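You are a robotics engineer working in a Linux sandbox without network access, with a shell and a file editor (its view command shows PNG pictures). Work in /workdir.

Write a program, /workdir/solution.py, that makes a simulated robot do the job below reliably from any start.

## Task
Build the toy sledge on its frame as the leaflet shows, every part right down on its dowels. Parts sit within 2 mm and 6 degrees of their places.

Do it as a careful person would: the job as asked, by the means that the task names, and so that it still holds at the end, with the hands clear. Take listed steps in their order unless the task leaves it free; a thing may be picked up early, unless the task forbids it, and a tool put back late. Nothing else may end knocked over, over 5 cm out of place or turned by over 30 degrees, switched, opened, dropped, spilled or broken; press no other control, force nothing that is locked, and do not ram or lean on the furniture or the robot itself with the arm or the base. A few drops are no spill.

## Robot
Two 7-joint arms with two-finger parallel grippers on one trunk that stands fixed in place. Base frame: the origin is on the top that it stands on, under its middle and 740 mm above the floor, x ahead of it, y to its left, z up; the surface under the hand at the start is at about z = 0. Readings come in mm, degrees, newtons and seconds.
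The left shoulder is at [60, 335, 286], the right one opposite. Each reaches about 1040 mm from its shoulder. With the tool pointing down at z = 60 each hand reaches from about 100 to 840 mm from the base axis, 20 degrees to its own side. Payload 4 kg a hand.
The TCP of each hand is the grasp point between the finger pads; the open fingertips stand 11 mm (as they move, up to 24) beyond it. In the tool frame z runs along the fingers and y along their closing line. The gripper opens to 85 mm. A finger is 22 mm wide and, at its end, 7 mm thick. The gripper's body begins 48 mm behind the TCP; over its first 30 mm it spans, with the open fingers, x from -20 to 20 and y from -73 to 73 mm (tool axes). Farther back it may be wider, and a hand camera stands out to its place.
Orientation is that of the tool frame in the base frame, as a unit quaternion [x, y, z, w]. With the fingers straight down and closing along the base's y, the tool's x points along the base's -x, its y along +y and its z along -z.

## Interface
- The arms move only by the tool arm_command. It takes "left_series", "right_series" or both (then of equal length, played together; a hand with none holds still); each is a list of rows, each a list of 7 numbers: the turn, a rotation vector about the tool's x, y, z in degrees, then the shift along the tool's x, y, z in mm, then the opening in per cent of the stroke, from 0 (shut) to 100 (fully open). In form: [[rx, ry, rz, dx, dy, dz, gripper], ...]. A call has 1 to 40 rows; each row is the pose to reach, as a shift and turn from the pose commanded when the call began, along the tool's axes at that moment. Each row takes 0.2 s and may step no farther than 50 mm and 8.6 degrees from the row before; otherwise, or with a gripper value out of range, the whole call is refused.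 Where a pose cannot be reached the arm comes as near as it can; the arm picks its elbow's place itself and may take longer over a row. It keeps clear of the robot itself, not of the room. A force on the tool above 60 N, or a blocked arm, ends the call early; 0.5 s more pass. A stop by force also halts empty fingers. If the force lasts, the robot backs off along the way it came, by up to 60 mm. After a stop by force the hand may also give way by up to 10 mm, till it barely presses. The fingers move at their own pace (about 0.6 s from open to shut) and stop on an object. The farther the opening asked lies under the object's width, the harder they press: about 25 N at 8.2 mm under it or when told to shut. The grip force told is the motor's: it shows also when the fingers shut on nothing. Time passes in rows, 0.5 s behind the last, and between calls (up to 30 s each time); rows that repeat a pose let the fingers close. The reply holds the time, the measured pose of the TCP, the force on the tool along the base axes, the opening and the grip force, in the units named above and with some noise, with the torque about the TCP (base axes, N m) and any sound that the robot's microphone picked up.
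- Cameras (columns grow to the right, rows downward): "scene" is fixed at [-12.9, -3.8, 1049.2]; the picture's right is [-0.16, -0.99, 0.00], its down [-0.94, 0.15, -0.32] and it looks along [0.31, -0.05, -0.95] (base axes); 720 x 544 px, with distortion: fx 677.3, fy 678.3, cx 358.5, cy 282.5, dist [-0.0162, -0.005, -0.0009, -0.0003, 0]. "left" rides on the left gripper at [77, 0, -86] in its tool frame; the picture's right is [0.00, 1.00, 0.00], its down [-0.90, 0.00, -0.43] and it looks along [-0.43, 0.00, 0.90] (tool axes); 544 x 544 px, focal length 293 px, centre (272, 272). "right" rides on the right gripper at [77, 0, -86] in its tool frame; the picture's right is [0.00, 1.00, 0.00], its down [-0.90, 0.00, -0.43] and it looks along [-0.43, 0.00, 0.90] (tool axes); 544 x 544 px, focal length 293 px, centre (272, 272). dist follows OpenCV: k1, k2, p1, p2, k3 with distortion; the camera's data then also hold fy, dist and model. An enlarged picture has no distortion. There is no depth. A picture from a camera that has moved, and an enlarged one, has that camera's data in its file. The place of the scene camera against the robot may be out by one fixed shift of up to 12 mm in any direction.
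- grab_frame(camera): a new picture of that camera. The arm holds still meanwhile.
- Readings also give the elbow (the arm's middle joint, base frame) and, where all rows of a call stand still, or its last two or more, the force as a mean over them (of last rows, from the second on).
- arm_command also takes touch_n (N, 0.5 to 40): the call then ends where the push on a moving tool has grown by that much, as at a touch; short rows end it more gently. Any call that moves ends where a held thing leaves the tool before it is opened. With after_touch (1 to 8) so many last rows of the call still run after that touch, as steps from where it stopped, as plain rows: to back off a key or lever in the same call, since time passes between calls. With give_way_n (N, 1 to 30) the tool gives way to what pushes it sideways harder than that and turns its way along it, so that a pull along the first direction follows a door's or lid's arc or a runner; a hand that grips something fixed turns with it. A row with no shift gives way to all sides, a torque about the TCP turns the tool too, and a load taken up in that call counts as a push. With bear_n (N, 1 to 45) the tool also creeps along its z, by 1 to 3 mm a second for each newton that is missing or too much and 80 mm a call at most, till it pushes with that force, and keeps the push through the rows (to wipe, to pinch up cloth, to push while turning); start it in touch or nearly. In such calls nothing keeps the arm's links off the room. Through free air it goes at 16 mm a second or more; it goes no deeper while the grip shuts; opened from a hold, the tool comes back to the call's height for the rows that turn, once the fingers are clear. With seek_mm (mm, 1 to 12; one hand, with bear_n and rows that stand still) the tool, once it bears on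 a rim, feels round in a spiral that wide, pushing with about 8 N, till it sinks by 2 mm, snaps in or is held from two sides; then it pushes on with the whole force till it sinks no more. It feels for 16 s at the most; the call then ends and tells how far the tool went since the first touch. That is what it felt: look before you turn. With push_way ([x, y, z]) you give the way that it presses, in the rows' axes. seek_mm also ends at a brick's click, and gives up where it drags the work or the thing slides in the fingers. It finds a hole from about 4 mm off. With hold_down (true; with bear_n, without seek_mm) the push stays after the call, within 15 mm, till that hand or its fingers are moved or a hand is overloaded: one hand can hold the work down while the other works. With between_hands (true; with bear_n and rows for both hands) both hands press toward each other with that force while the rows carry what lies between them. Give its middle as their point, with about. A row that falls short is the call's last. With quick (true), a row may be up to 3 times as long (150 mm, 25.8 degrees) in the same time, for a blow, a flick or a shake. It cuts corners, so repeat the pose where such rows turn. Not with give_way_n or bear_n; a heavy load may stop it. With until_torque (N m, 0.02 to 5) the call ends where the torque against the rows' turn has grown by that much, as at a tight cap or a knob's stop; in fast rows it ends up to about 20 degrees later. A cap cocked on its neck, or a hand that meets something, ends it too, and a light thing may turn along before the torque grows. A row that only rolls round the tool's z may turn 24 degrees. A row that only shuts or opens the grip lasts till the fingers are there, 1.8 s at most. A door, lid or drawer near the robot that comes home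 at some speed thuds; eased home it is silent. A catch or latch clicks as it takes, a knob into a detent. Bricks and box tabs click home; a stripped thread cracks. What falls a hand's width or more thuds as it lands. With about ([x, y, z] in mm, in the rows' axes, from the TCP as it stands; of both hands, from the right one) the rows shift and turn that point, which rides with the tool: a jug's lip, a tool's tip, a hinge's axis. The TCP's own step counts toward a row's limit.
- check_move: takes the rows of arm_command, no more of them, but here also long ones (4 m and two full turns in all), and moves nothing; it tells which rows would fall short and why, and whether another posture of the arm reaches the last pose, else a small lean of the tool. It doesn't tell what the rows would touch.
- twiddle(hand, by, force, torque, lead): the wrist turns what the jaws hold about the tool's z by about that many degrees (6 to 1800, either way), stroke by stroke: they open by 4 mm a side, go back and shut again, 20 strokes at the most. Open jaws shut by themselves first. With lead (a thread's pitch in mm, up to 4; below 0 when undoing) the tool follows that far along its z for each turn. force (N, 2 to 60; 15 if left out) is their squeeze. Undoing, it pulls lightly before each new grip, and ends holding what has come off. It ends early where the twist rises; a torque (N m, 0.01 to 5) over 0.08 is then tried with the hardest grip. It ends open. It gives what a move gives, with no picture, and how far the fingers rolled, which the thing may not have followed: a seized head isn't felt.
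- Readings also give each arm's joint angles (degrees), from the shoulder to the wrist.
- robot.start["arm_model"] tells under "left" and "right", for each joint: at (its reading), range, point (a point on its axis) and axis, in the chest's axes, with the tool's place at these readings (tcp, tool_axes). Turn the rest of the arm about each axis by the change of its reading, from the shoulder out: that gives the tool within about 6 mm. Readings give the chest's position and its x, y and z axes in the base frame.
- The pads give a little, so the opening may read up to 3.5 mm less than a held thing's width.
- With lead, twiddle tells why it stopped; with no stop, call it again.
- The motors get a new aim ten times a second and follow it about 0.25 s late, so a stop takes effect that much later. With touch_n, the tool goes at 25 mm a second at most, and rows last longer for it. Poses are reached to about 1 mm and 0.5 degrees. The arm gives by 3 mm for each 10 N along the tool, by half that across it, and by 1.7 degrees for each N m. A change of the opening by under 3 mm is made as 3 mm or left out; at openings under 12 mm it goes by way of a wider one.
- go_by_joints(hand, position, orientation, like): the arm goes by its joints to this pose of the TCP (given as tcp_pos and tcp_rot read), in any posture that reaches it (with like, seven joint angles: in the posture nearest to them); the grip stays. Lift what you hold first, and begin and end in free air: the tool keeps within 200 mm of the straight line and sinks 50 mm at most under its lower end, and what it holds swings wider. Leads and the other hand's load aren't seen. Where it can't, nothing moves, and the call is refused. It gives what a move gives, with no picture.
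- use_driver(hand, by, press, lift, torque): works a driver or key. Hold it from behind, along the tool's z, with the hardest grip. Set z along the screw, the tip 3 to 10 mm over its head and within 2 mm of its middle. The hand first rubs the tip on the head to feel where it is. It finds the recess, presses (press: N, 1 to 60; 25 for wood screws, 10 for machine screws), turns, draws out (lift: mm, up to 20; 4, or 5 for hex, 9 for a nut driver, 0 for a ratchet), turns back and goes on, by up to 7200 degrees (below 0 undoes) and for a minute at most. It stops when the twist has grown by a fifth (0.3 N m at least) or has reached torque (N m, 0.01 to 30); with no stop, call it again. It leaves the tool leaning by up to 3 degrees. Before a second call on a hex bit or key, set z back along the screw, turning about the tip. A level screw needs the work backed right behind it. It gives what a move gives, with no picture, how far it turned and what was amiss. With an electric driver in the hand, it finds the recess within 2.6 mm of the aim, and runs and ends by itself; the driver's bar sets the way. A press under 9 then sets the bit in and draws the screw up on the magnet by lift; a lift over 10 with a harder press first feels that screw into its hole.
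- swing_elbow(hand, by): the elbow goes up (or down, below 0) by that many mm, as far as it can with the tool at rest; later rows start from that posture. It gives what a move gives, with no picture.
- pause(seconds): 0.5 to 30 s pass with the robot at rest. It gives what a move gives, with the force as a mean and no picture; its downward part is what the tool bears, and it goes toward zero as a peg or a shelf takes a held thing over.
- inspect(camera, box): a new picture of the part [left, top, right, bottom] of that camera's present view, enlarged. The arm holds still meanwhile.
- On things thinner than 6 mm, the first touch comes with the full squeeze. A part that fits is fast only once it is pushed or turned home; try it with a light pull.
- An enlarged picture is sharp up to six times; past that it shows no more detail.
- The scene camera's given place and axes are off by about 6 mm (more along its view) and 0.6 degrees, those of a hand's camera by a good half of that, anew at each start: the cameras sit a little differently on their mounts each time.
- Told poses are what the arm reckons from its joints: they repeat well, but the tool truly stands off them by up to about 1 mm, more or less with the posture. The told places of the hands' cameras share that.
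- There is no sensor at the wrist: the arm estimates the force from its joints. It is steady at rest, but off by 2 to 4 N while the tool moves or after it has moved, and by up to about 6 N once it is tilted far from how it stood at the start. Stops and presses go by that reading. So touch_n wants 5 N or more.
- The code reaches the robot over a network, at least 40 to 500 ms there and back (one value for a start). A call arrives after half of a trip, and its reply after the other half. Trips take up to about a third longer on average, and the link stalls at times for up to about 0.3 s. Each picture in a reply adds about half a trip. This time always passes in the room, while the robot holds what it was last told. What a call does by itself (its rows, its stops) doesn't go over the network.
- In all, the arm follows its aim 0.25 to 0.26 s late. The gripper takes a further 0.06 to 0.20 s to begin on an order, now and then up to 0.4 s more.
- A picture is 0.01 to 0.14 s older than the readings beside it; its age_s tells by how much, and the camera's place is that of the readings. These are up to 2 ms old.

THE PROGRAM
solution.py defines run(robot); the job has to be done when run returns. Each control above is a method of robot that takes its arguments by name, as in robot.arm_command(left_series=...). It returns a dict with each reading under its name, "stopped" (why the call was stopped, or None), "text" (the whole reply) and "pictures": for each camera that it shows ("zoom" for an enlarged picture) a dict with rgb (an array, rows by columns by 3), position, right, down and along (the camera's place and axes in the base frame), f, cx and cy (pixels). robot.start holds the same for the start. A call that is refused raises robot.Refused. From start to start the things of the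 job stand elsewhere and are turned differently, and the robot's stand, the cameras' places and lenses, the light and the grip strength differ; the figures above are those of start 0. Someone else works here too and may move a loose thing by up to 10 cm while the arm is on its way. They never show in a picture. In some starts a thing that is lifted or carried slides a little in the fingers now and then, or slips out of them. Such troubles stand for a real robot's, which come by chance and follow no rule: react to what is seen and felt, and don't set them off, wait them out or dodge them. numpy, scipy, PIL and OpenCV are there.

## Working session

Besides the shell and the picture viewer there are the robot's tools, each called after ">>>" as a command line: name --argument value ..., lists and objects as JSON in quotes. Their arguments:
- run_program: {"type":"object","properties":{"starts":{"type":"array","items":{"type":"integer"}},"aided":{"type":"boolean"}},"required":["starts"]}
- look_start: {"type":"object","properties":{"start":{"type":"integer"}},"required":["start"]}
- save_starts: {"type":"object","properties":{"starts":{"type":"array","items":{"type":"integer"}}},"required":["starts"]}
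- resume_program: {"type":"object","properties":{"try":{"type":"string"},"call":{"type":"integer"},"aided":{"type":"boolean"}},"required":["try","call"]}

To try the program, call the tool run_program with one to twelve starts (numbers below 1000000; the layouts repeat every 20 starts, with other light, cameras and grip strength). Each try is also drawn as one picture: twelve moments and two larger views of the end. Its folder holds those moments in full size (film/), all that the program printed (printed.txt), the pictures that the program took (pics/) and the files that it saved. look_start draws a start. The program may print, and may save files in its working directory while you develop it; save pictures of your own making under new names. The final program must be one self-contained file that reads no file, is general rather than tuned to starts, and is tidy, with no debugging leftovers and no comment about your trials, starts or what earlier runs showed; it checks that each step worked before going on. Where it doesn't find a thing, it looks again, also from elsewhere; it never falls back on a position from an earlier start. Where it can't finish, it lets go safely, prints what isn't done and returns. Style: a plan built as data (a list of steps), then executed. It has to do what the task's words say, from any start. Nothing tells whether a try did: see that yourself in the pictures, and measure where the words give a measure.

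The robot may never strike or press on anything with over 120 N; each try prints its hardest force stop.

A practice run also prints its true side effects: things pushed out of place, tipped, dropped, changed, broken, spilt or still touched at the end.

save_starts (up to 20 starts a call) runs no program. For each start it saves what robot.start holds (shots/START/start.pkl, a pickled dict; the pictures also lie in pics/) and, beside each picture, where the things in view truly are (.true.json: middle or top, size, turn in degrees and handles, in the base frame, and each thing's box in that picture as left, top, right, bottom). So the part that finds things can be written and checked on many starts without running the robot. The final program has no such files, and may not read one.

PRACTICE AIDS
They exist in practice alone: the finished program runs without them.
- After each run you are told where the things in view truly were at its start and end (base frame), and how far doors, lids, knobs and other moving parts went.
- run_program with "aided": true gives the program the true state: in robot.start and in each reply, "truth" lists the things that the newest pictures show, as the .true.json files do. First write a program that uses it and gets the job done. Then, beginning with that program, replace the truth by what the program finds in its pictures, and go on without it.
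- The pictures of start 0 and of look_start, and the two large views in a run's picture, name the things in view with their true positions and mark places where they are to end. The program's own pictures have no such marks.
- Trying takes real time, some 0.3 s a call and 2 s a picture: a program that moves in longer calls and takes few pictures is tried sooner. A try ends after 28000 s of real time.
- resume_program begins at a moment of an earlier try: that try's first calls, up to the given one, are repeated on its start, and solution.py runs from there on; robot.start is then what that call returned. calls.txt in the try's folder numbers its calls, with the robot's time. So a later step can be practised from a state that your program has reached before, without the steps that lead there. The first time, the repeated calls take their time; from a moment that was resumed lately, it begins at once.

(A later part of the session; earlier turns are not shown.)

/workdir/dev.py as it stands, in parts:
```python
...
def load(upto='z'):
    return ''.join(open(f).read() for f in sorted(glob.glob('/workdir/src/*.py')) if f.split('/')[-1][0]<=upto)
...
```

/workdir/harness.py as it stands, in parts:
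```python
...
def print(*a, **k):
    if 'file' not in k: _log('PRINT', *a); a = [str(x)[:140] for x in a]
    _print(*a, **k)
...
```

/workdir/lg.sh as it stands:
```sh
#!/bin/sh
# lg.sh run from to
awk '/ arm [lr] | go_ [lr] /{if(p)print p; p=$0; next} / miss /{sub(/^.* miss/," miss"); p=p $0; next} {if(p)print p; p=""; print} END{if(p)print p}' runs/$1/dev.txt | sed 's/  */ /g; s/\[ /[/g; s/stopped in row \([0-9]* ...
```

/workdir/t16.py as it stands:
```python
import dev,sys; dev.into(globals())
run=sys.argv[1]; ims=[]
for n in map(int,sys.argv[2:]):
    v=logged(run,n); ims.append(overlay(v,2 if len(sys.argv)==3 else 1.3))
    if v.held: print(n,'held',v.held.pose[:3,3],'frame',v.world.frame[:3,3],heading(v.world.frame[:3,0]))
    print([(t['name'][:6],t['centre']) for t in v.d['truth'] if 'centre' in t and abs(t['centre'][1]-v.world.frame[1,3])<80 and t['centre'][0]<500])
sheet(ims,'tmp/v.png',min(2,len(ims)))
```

```bash
cd /workdir; grep -nE "PRINT|pinpoint| way " runs/013_start13/dev.txt | sed 's/  */ /g' | cut -c1-135 | tail -22 | head -16; ./lg.sh 013_start13 290 400 130 | grep -vE "measure r31 \[3[4-9]" | tail -28
```

```text
223: 174.3 c77 way red slat [230. 284. 13.5] right final cost 8.0 -91/0 > -90/0 open 38 27 grip [ 0. 0. 24.31]
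227: 193.1 c78 PRINT fit the right slat: the right arm found no clear way
230: 193.1 c78 way red slat [230. 284. 13.5] right final cost 11.2 88/0 > 89/0 open 38 27 grip [ 0. 0. 24.31]
243: 231.8 c83 pinpoint True red slat [229.4 284.6 14.7] tilt 0
244: 231.8 c83 way red slat [229.4 284.6 14.7] right final cost 8.9 90/0 > 89/0 open 38 27 grip [ 0. 0. 24.31]
298: 277.5 c101 way post [ 184. -148. 39.] right final cost 3.5 90/14 > 149/15 open 32.4 26.4 grip [-6.99 0. 41.55]
310: 291.4 c105 pinpoint True post [ 182.6 -148.4 39.2] tilt 0
311: 291.4 c105 way post [ 182.6 -148.4 39.2] right final cost 2.9 90/14 > 149/15 open 32.4 26.4 grip [-6.99 0.06 41.55]
329: 307.2 c113 PRINT fit the rear left post: DROP post d=63
375: 335.4 c128 pinpoint True post [379. 30.4 73.3] tilt 93
378: 335.4 c128 way post [379. 30.4 73.3] left final cost 15.1 26/14 > 34/-78 open 21.4 26.4 grip [26.44 -0. 26.45]
392: 374.5 c133 pinpoint True post [379.4 30.2 73.6] tilt 91
393: 374.5 c133 way post [379.4 30.2 73.6] left final cost 14.6 26/14 > 34/-76 open 21.4 26.4 grip [26.25 -0. 27.3 ]
435: 426.4 c148 PRINT fit the rear left post: it is not to be seen in the fingers
440: 429.0 c149 PRINT fit the rear left post: there is no room to set it down
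445: 433.4 c150 PRINT fit the rear left post: there is no room to set it down
 318.5 c118 likeliest post [32, 33] 0.14 (([354. , 50. , 16.3]), 91)
 318.5 c118 CONFIRM post
 323.1 c119 r 8 [356.7 47. 150.2] F [-0.7 -1.7 13.7] w 0.0 22.7 miss [0.27 -0.19 -0.05 0.4 1.67 6.85]
 324.2 c120 r 2 [357. 46.8 150.2] F [-0.6 -1.9 13.8] w 0.0 23.0 miss [0.17 -0.13 -0.21 0.7 1.47 6.85]
 325.9 c121 r 4 [354.4 46.2 149.6] F [1. -1.5 23.8] w 0.0 22.9 miss [0.3 -0.33 -0.07 1.7 1.8 6.25]
 327.1 c122 r 2 [354.1 46.2 149.5] F [0.7 -1.4 23.6] w 0.0 22.4 miss [0.3 -0.33 -0.07 1.4 1.8 6.15]
 330.3 c123 r 12 [396.2 48.7 121.3] F [0.3 -0.4 1.4] w 0.0 22.7 miss [-0.32 0.21 0.27 -2.53 -2.82 -13.63]
 331.4 c124 r 2 [396.2 48.6 121.3] F [0.4 -0.3 1.3] w 0.0 22.4 miss [-0.34 0.21 0.04 -2.53 -2.92 -13.63]
 332.2 c125 r 1 [399.5 51.3 135.6] F [-0.5 -0.8 0.4] w 0.0 22.8 miss [-0.34 0.21 0.04 0.77 -0.22 0.67]
 332.2 c126 look 34 r f=995
 335.4 c127 r 9 [356.2 45.6 143.6] F [0.9 -0.5 -0.7] w 0.0 22.5 miss [0.18 0.13 0.1 -0.14 0.23 0.23]
 335.4 c128 look 35 r f=1007
 335.4 c128 likeliest post [34, 35] 0.07 (([383.6, 55.6, 39. ]), 0)
 335.4 c128 colour share 0.95
 335.4 c128 pinpoint True post [379. 30.4 73.3] tilt 93
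 335.4 c128 NOTE_TUMBLED
 335.4 c128 APPROACH post
 335.4 c128 way post [379. 30.4 73.3] left final cost 15.1 26/14 > 34/-78 open 21.4 26.4 grip [26.44 -0. 26.45]
 369.5 c129 r 15 [359.8 -438.9 270.4] F [-0.3 -0.8 0.9] w 0.0 22.3 miss [-0.16 -0.04 -0. 1. -0.4 -0. ]
 372.9 c130 l 11 [378.4 91.8 185.1] F [-0.1 1.4 -2.5] w 20.8 0.0 miss [0.03 -0.12 0.23 -0.27 -0.88 -0.6 ]
 372.9 c131 look 36 l f=1137
 374.5 c132 l 2 [392.7 37.7 141.9] F [-0.1 2.7 -0.1] w 20.8 0.0 miss [0.03 -0.12 0.23 0.05 -0.54 -0.33]
 374.5 c133 look 37 l f=936
 374.5 c133 likeliest post [36, 37] 0.16 (([391.8, 40.8, 16.3]), 91)
 374.5 c133 colour share 0.95
 374.5 c133 pinpoint True post [379.4 30.2 73.6] tilt 91
 374.5 c133 way post [379.4 30.2 73.6] left final cost 14.6 26/14 > 34/-76 open 21.4 26.4 grip [26.25 -0. 27.3 ]
 374.5 c133 TAKE post
```

```bash
cd /workdir; ./lg.sh 013_start13 375 427 135 | tail -22; python3 t16.py 013_start13 37 38 39 40
```

```text
 416.1 c139 measure r31 [38] q=0.84 merit=139 [0.06 -0.64 0.11 0.31 0.34 -0.03]
 416.1 c139 measure r95 [38] q=0.92 merit=676 [0.08 0.23 -0.1 -0.9 -0.97 -0.71]
 416.1 c139 sight: tool - seat [0.02 -0.76 0. 0.89 1.25 29.65]
 418.2 c140 l 2 [383.4 70.8 114.6] F [3.7 -3.1 1. ] w 14.4 28.2 miss [-0.01 -0.1 -0.07 0.17 0.52 -0.11]
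 418.2 c141 look 39 l f=293
 418.2 c141 measure r31 [39] q=0.61 merit=102 [0.09 -0.19 0.01 0.53 0.38 0.2 ]
 418.2 c141 measure r31 [39] q=0.66 merit=109 [0.7 -1.09 -0.07 2.18 1.46 0.89]
 418.2 c141 measure r95 [39] q=0.96 merit=212 [-0.07 0.11 0.27 -0.57 -0.46 -0.04]
 418.2 c141 sight: tool - seat [0.18 -0.33 0. 1.31 1.42 17.54]
 418.2 c141 LOWER post
 420.0 c142 l 1 [381.8 69.2 113. ] F [3.5 -1.6 0.9] w 14.4 27.5 miss [0.12 0.36 0.08 -0.24 -0.52 0.66]
 420.9 c143 l 1 [381.8 69.4 110.8] F [3. -1.5 1. ] w 14.4 27.8 miss [0.13 0.27 -0.09 -0.24 -0.32 -0.04]
 422.6 c144 l 8 T8 [382.4 69.3 108.1] F [2.7 -2.3 1.3] w 14.4 27.7 STOP5 touch miss [0.32 -0.08 0.01 0.36 -0.42 12.76]
 424.7 c145 l 7 T8 [382.5 69.3 97.5] F [2.9 -1.5 5.7] w 14.4 27.9 miss [0.13 -0.24 0.1 0.46 -0.42 2.16]
 424.7 c145 lower -> True
 425.6 c146 l 1 [382.5 69.3 97.5] F [2.8 -1.6 5.7] w 14.4 27.9 miss [0.13 -0.24 0.1 0.46 -0.42 2.23]
 426.4 c147 l 1 [382.5 69.3 97.7] F [3.5 -1.6 2.4] w 14.4 27.8 miss [0.04 0. -0.04 0.46 -0.42 0. ]
 426.4 c148 look 40 l f=293
 426.4 c148 measure r31 [40] q=0.05 merit=6 [0.02 -0.23 -0.01 0.23 -0.11 0.38]
 426.4 c148 measure r31 [40] q=0.18 merit=37 [1.99 -7.78 -0.38 2.54 0.32 -4.66]
 426.4 c148 PRINT fit the rear left post: it is not to be seen in the fingers
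 426.4 c148 RECOVER
[('deck s', [363.0, 27.0, 62.0]), ('deck s', [328.0, 27.0, 62.0]), ('deck s', [400.0, 27.0, 62.0]), ('turned', [379.0, 32.0, 73.0]), ('sledge', [364.0, 15.0, 45.0]), ('sledge', [314.0, 16.0, 9.0])]
38 held [401.39  81.72  95.86] frame [364.9   25.82  57.76] -90.13194681142492
[('deck s', [363.0, 27.0, 62.0]), ('deck s', [328.0, 27.0, 62.0]), ('deck s', [400.0, 27.0, 62.0]), ('turned', [401.0, 84.0, 126.0]), ('sledge', [364.0, 15.0, 45.0]), ('sledge', [314.0, 16.0, 9.0])]
39 held [400.38  81.58  83.21] frame [364.    24.85  57.05] -90.22790989598658
[('deck s', [363.0, 27.0, 62.0]), ('deck s', [328.0, 27.0, 62.0]), ('deck s', [400.0, 27.0, 62.0]), ('turned', [400.0, 83.0, 113.0]), ('sledge', [364.0, 15.0, 45.0]), ('sledge', [314.0, 16.0, 9.0])]
40 held [399.88  80.54  66.3 ] frame [363.43  24.39  57.01] -89.95765244276785
[('deck s', [363.0, 26.0, 62.0]), ('deck s', [328.0, 26.0, 62.0]), ('deck s', [399.0, 26.0, 62.0]), ('turned', [400.0, 82.0, 96.0]), ('sledge', [364.0, 14.0, 45.0]), ('sledge', [314.0, 16.0, 9.0])]
```

View /workdir/tmp/v.png

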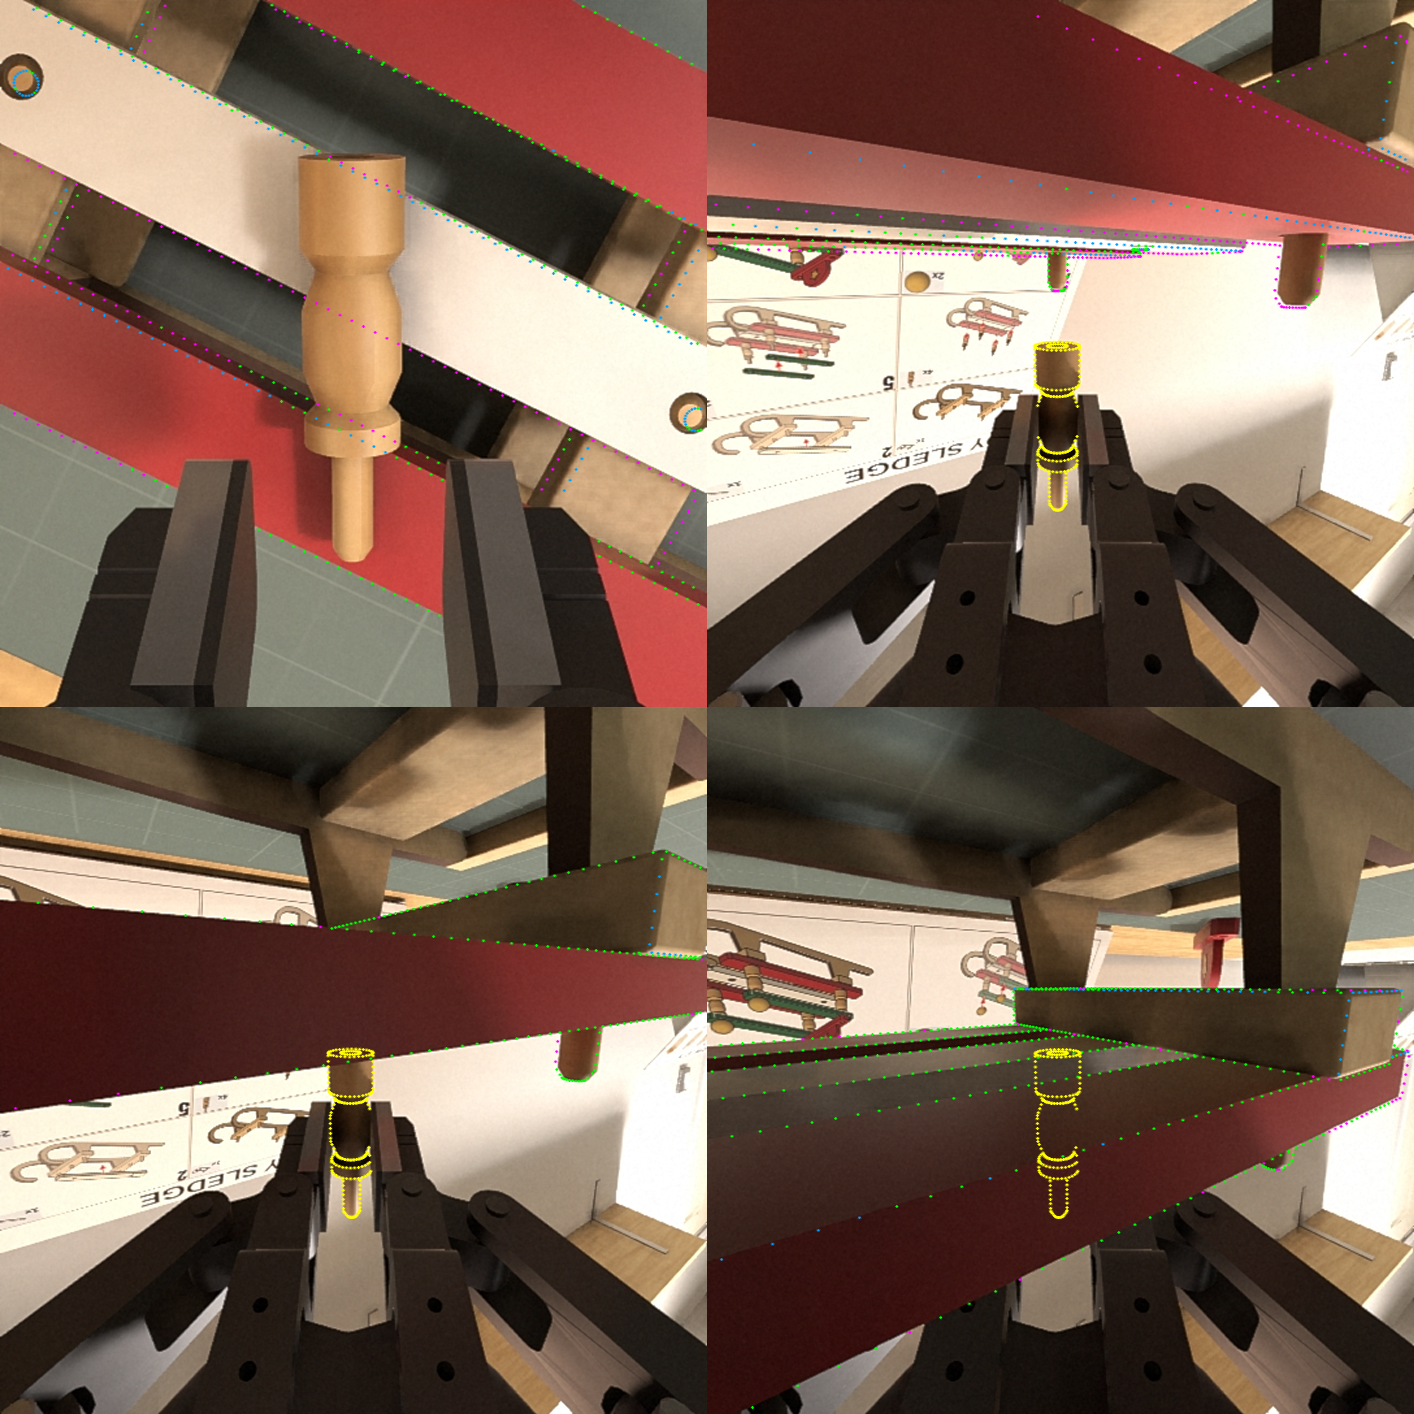

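```bash
cd /workdir; grep -nE "PRINT|pinpoint| way " runs/013_start8/dev.txt | sed 's/  */ /g' | cut -c1-135 | awk '/DROP knob/{f=1} f' | head -50
```

```text
1382:1197.5 c440 PRINT fit the left knob: DROP knob d=0
1404:1211.7 c446 pinpoint True knob [ 495.9 -113.4 18.7] tilt 145
1406:1211.7 c446 way knob [ 364. -244. 18.7] right final cost 2.0 90/14 > 90/15 open 40.0 34.0 grip [-0. 0. 18.71]
1422:1233.5 c450 pinpoint True knob [ 363.1 -244.7 19.1] tilt 0
1423:1233.5 c450 way knob [ 363.1 -244.7 19.1] right final cost 0.9 90/14 > 90/15 open 40.0 34.0 grip [ 0. 0. 18.71]
1477:1283.5 c468 way knob [ 495.9 -113.4 18.7] right relay cost 24.0 46/29 > 136/30 open 34.0 34.0 grip [ 0. 0. 18.71]
1490:1295.6 c470 pinpoint True knob [ 495.8 -113.3 18.5] tilt 144
1491:1295.6 c470 way knob [ 495.8 -113.3 18.5] right relay cost 23.4 46/29 > 136/29 open 34.0 34.0 grip [ 0. 0. 18.71]
1517:1332.9 c480 way knob [ 466.1 -234.7 18.4] right relay cost 22.3 136/0 > -43/57 open 40.0 34.0 grip [ 0. 0. 18.71]
1533:1354.8 c484 pinpoint True knob [ 467.8 -233.1 18.2] tilt 144
1534:1354.8 c484 way knob [ 467.8 -233.1 18.2] right relay cost 21.3 136/-14 > -43/64 open 40.0 34.0 grip [ 0. 0. 18.71]
1563:1417.5 c496 way knob [ 386.1 -235.3 21.4] right final cost 7.1 -43/0 > -64/64 open 40.0 34.0 grip [ 0. 0. 18.71]
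1579:1428.2 c500 pinpoint True knob [ 387.6 -234.9 19.6] tilt 0
1580:1428.2 c500 way knob [ 387.6 -234.9 19.6] right final cost 0.7 -60/14 > -74/15 open 40.0 34.0 grip [ 0. 0. 18.71]
1598:1454.0 c508 PRINT fit the right knob: DROP knob d=0
1620:1468.1 c514 pinpoint True knob [297.1 -7.9 19.4] tilt 0
1622:1468.1 c514 way knob [297.1 -7.9 19.4] right final cost 0.8 149/14 > 90/15 open 40.0 34.0 grip [ 0. 0. 18.71]
1638:1481.8 c518 pinpoint True knob [296.8 -8.1 19.3] tilt 0
1639:1481.8 c518 way knob [296.8 -8.1 19.3] right final cost 0.6 149/14 > 90/15 open 40.0 34.0 grip [ 0. 0. 18.71]
1651:1502.5 c523 PRINT fit the right knob: the right arm did not get where it was sent (stopped in row 12 (right hand): the held thing 
1674:1526.0 c530 pinpoint True knob [338.3 -21.3 19.2] tilt 77
1692:1545.1 c534 pinpoint True knob [338.2 -21.5 19.1] tilt 77
1694:1545.1 c534 PRINT fit the right knob: no hand can take it as it lies
1718:1585.4 c544 way knob [338. -20. 18.7] right final cost 1.4 165/14 > 90/15 open 40.0 34.0 grip [ 0. -0. 18.71]
1736:1601.4 c549 pinpoint True knob [338.4 -20.4 19.9] tilt 0
1737:1601.4 c549 way knob [338.4 -20.4 19.9] right final cost 0.6 165/14 > 90/15 open 40.0 34.0 grip [ 0. 0. 18.71]
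1846:1685.3 c586 PRINT fit the right knob: it does not go onto its dowels
1866:1704.3 c593 way knob [ 385.6 -234.1 21.2] right final cost 0.6 90/14 > 89/15 open 40.0 34.0 grip [ 0. -0. 18.71]
1882:1711.3 c597 pinpoint True knob [ 388.3 -235.1 19.6] tilt 0
1883:1711.3 c597 way knob [ 388.3 -235.1 19.6] right final cost 0.6 90/14 > 90/15 open 40.0 34.0 grip [ 0. -0. 18.71]
1992:1791.9 c634 PRINT fit the right knob: it does not go onto its dowels
2012:1809.2 c641 way knob [ 385.5 -234.2 21.6] right final cost 1.4 44/14 > 89/15 open 40.0 34.0 grip [ 0. 0. 18.71]
2028:1816.8 c645 pinpoint True knob [ 388.4 -234.4 20. ] tilt 0
2029:1816.8 c645 way knob [ 388.4 -234.4 20. ] right final cost 1.3 44/14 > 90/15 open 40.0 34.0 grip [ 0. 0. 18.71]
2138:1898.2 c682 PRINT fit the right knob: it does not go onto its dowels
2171:1930.1 c695 way knob [ 386. -234. 18.7] right final cost 2.1 -90/14 > -74/14 open 40.0 34.0 grip [-0. 0. 18.71]
2189:1949.1 c700 pinpoint True knob [ 385.2 -235.5 19.6] tilt 79
2190:1949.1 c700 way knob [ 385.2 -235.5 19.6] right final cost 10.1 -136/0 > 103/-78 open 40.0 34.0 grip [ 0. 0. 18.71]
2245:2004.0 c719 PRINT The sledge is built.
2246:2004.0 c719 PRINT sim 2004 s, real 4744 s, 191 pictures
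```

```bash
cd /workdir; python3 - <<'E'
import pickle,glob
import numpy as np
from scipy.spatial.transform import Rotation
last=None
for run,n0 in (('013_start8',118),):
  for f in sorted(glob.glob(f'/workdir/runs/{run}/v*.pkl'))[n0:]:
    d=pickle.load(open(f,'rb'))
    t=[(t['centre'],t['tilt']) for t in d['truth'] if 'knob' in t['name'] and not (t['centre'][2]==127 and t['tilt']<5)]
    s=str(t)
    if d['load']:
        p=d['tool']@d['load'][1]; s+=' held tilt %.0f'%np.degrees(np.arccos(p[2,2]))
    if s[-22:]!=last: print(f[-7:-4],d['call'],s.replace('.0',''))
    last=s[-22:]
E
```

```text
119 407 [([479, -391, 19], 0), ([363, -244, 19], 0)]
121 415 [([479, -391, 19], 0), ([363, -244, 19], 0)] held tilt 0
124 427 [([479, -391, 19], 0), ([363, -244, 19], 0)]
132 456 [([496, -112, 19], 147), ([449, -79, 154], 2)] held tilt 0
133 458 [([496, -112, 19], 147), ([450, -79, 142], 2)] held tilt 0
134 464 [([496, -112, 19], 147)] held tilt 1
135 468 [([496, -112, 19], 147)]
137 476 [([465, -233, 41], 146)] held tilt 145
138 482 [([468, -232, 19], 147)]
140 492 [([386, -235, 41], 67)] held tilt 65
141 498 [([386, -233, 19], 75)]
143 510 [([297, -7, 19], 0)]
148 526 [([338, -20, 19], 75)]
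159 555 [([378, -79, 158], 100)] held tilt 0
160 557 [([378, -80, 143], 95)] held tilt 0
161 563 [([378, -80, 143], 93)] held tilt 1
162 569 [([377, -79, 142], 93)] held tilt 0
163 575 [([379, -79, 143], 92)] held tilt 0
164 581 [([376, -79, 142], 92)] held tilt 0
165 589 [([384, -235, 43], 92)] held tilt 0
166 595 [([387, -234, 19], 75)]
168 603 [([378, -79, 154], 78)] held tilt 0
169 605 [([378, -79, 142], 78)] held tilt 0
170 611 [([378, -79, 144], 93)] held tilt 0
171 617 [([377, -79, 142], 92)] held tilt 0
172 623 [([378, -79, 141], 92)] held tilt 0
173 629 [([376, -79, 142], 92)] held tilt 0
174 637 [([385, -234, 42], 91)] held tilt 0
175 643 [([387, -233, 19], 75)]
177 651 [([377, -79, 153], 75)] held tilt 0
178 653 [([378, -80, 141], 75)] held tilt 0
180 665 [([378, -80, 142], 76)] held tilt 0
181 671 [([378, -80, 141], 76)] held tilt 1
182 677 [([377, -79, 141], 76)] held tilt 0
183 685 [([385, -235, 38], 76)] held tilt 0
184 692 [([385, -234, 19], 75)]
188 706 [([379, -80, 155], 3)] held tilt 0
189 708 [([379, -79, 141], 3)] held tilt 0
190 714 [] held tilt 0
191 718 []
```

```bash
cd /workdir; grep -nE "PRINT|pinpoint T| way " runs/013_start1/dev.txt | sed 's/  */ /g' | cut -c1-120 | awk '/red slat/{f=1} f' | head -14; grep -n -B9 "did not close on it" runs/013_start1/dev.txt | grep " arm " | sed 's/  */ /g; s/ M \[[^]]*\]//' | cut -c1-120 | head -8;  grep -nE "PRINT|pinpoint| way |NOTE_T" runs/013_start1/dev.txt | sed 's/  */ /g' | cut -c1-110 | awk '/DROP post/{f=1} f' | grep -v "False" | uniq -f3 | head -16; python3 - <<'E'
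import pickle,glob
last=None
for f in sorted(glob.glob('/workdir/runs/013_start1/v*.pkl')):
    d=pickle.load(open(f,'rb'))
    s=str([(t['centre'],t['tilt']) for t in d['truth'] if 'post' in t['name'] and t['tilt']>10])
    if s!=last and s!='[]': print(f[-7:-4],d['call'],s); last=s
E
```

```text
174: 160.4 c62 way red slat [422. 406. 13.5] left final cost 5.8 88/0 > 89/0 open 38 27 grip [ 0. 0. 25.51]
186: 172.0 c66 pinpoint True red slat [422.7 406.3 14.2] tilt 0
187: 172.0 c66 way red slat [422.7 406.3 14.2] left final cost 5.3 87/0 > 89/0 open 38 27 grip [ 0. 0. 25.51]
200: 184.1 c71 PRINT fit the left slat: the fingers did not close on it
220: 197.6 c78 pinpoint True red slat [416.9 406.2 14.1] tilt 3
222: 197.6 c78 way red slat [416.9 406.2 14.1] left final cost 5.0 -93/3 > 89/0 open 38 32 grip [ 0. 0. 25.51]
234: 207.7 c82 pinpoint True red slat [417.4 406.4 14.9] tilt 0
235: 207.7 c82 way red slat [417.4 406.4 14.9] left final cost 5.5 -93/0 > -90/0 open 38 27 grip [ 0. -0. 25.51]
248: 219.5 c87 PRINT fit the left slat: the fingers did not close on it
268: 233.0 c94 pinpoint True red slat [410.3 407. 13.8] tilt 4
270: 233.0 c94 way red slat [410.3 407. 13.8] left final cost 7.6 84/-3 > 89/0 open 38 27 grip [14. 0. 24.26]
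282: 242.2 c98 pinpoint True red slat [410.5 406.9 14.1] tilt 0
283: 242.2 c98 way red slat [410.5 406.9 14.1] left final cost 8.3 84/0 > 89/0 open 38 27 grip [14. 0. 25.45]
337: 277.7 c116 way red slat [312. 262. 13.5] left final cost 7.6 154/-14 > 89/-14 open 38 27 grip [ 0. 0. 25.51]
191- 179.2 c68 arm l 8 {'touch_n': 8.0} [421.7 406.2 40. ] F [-0.8 0.8 0.3] w 38.1 0.1 
193- 180.7 c69 arm l 1 [422.5 406. 42.1] F [0.9 1.2 2.2] w 0.0 17.1 
195- 182.6 c70 arm l 1 [422.3 405.9 42.1] F [-0.2 0.8 -0.9] w 38.1 0.1 
197- 184.1 c71 arm l 2 [421.2 406.2 90.5] F [-1. 1.1 -1.4] w 38.1 0.0 
239- 214.5 c84 arm l 7 {'touch_n': 8.0} [416. 406.1 39.7] F [0.1 0.5 0.8] w 38.1 0.2 
241- 216.1 c85 arm l 1 [417.6 405.7 41.7] F [-0.2 -0.3 3.6] w 0.0 17.7 
243- 218.1 c86 arm l 1 [417.4 405.7 41.6] F [ 0. 0.3 -0.4] w 38.1 0.0 
245- 219.5 c87 arm l 2 [416.3 406. 90.2] F [-0.9 1.2 -1.3] w 38.1 0.1 
641: 503.3 c219 PRINT fit the front right post: DROP post d=0
676: 526.3 c228 NOTE_TUMBLED
1102:1023.4 c343 NOTE_TUMBLED
1545:1636.5 c438 PRINT fit the front right post: not found: post
1570:1681.2 c447 NOTE_TUMBLED
1996:2260.7 c559 pinpoint True post [380.8 20.1 82.8] tilt 176
1998:2260.7 c559 way post [380.8 20.1 82.8] left relay cost 25.1 -161/14 > -101/15 open 32.4 26.4 grip [ 4.98 
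2022:2305.1 c564 pinpoint True post [380.5 19.6 76.9] tilt 178
2023:2305.1 c564 way post [380.5 19.6 76.9] left relay cost 25.8 173/14 > -96/15 open 32.4 26.4 grip [ 5.95 -0
2035:2345.6 c568 PRINT fit the front right post: the left arm found no clear way
2073:2393.1 c581 way post [446. 284. 39.] left final cost 1.3 105/14 > 59/14 open 32.4 26.4 grip [-6.99 0. 41.
2085:2408.1 c585 pinpoint True post [445.3 284.3 39. ] tilt 0
2086:2408.1 c585 way post [445.3 284.3 39. ] left final cost 0.5 105/14 > 59/14 open 32.4 26.4 grip [-6.98 0.0
2140:2458.8 c603 way side rail [ 540. -306. 4.5] right final cost 3.1 -176/0 > -90/0 open 33 27 grip [-14. 0. 
2154:2476.5 c608 pinpoint True side rail [ 540.6 -303.6 12.2] tilt 7
2155:2476.5 c608 way side rail [ 540.6 -303.6 12.2] right final cost 0.5 -177/0 > -90/6 open 33 27 grip [-0. 0
```

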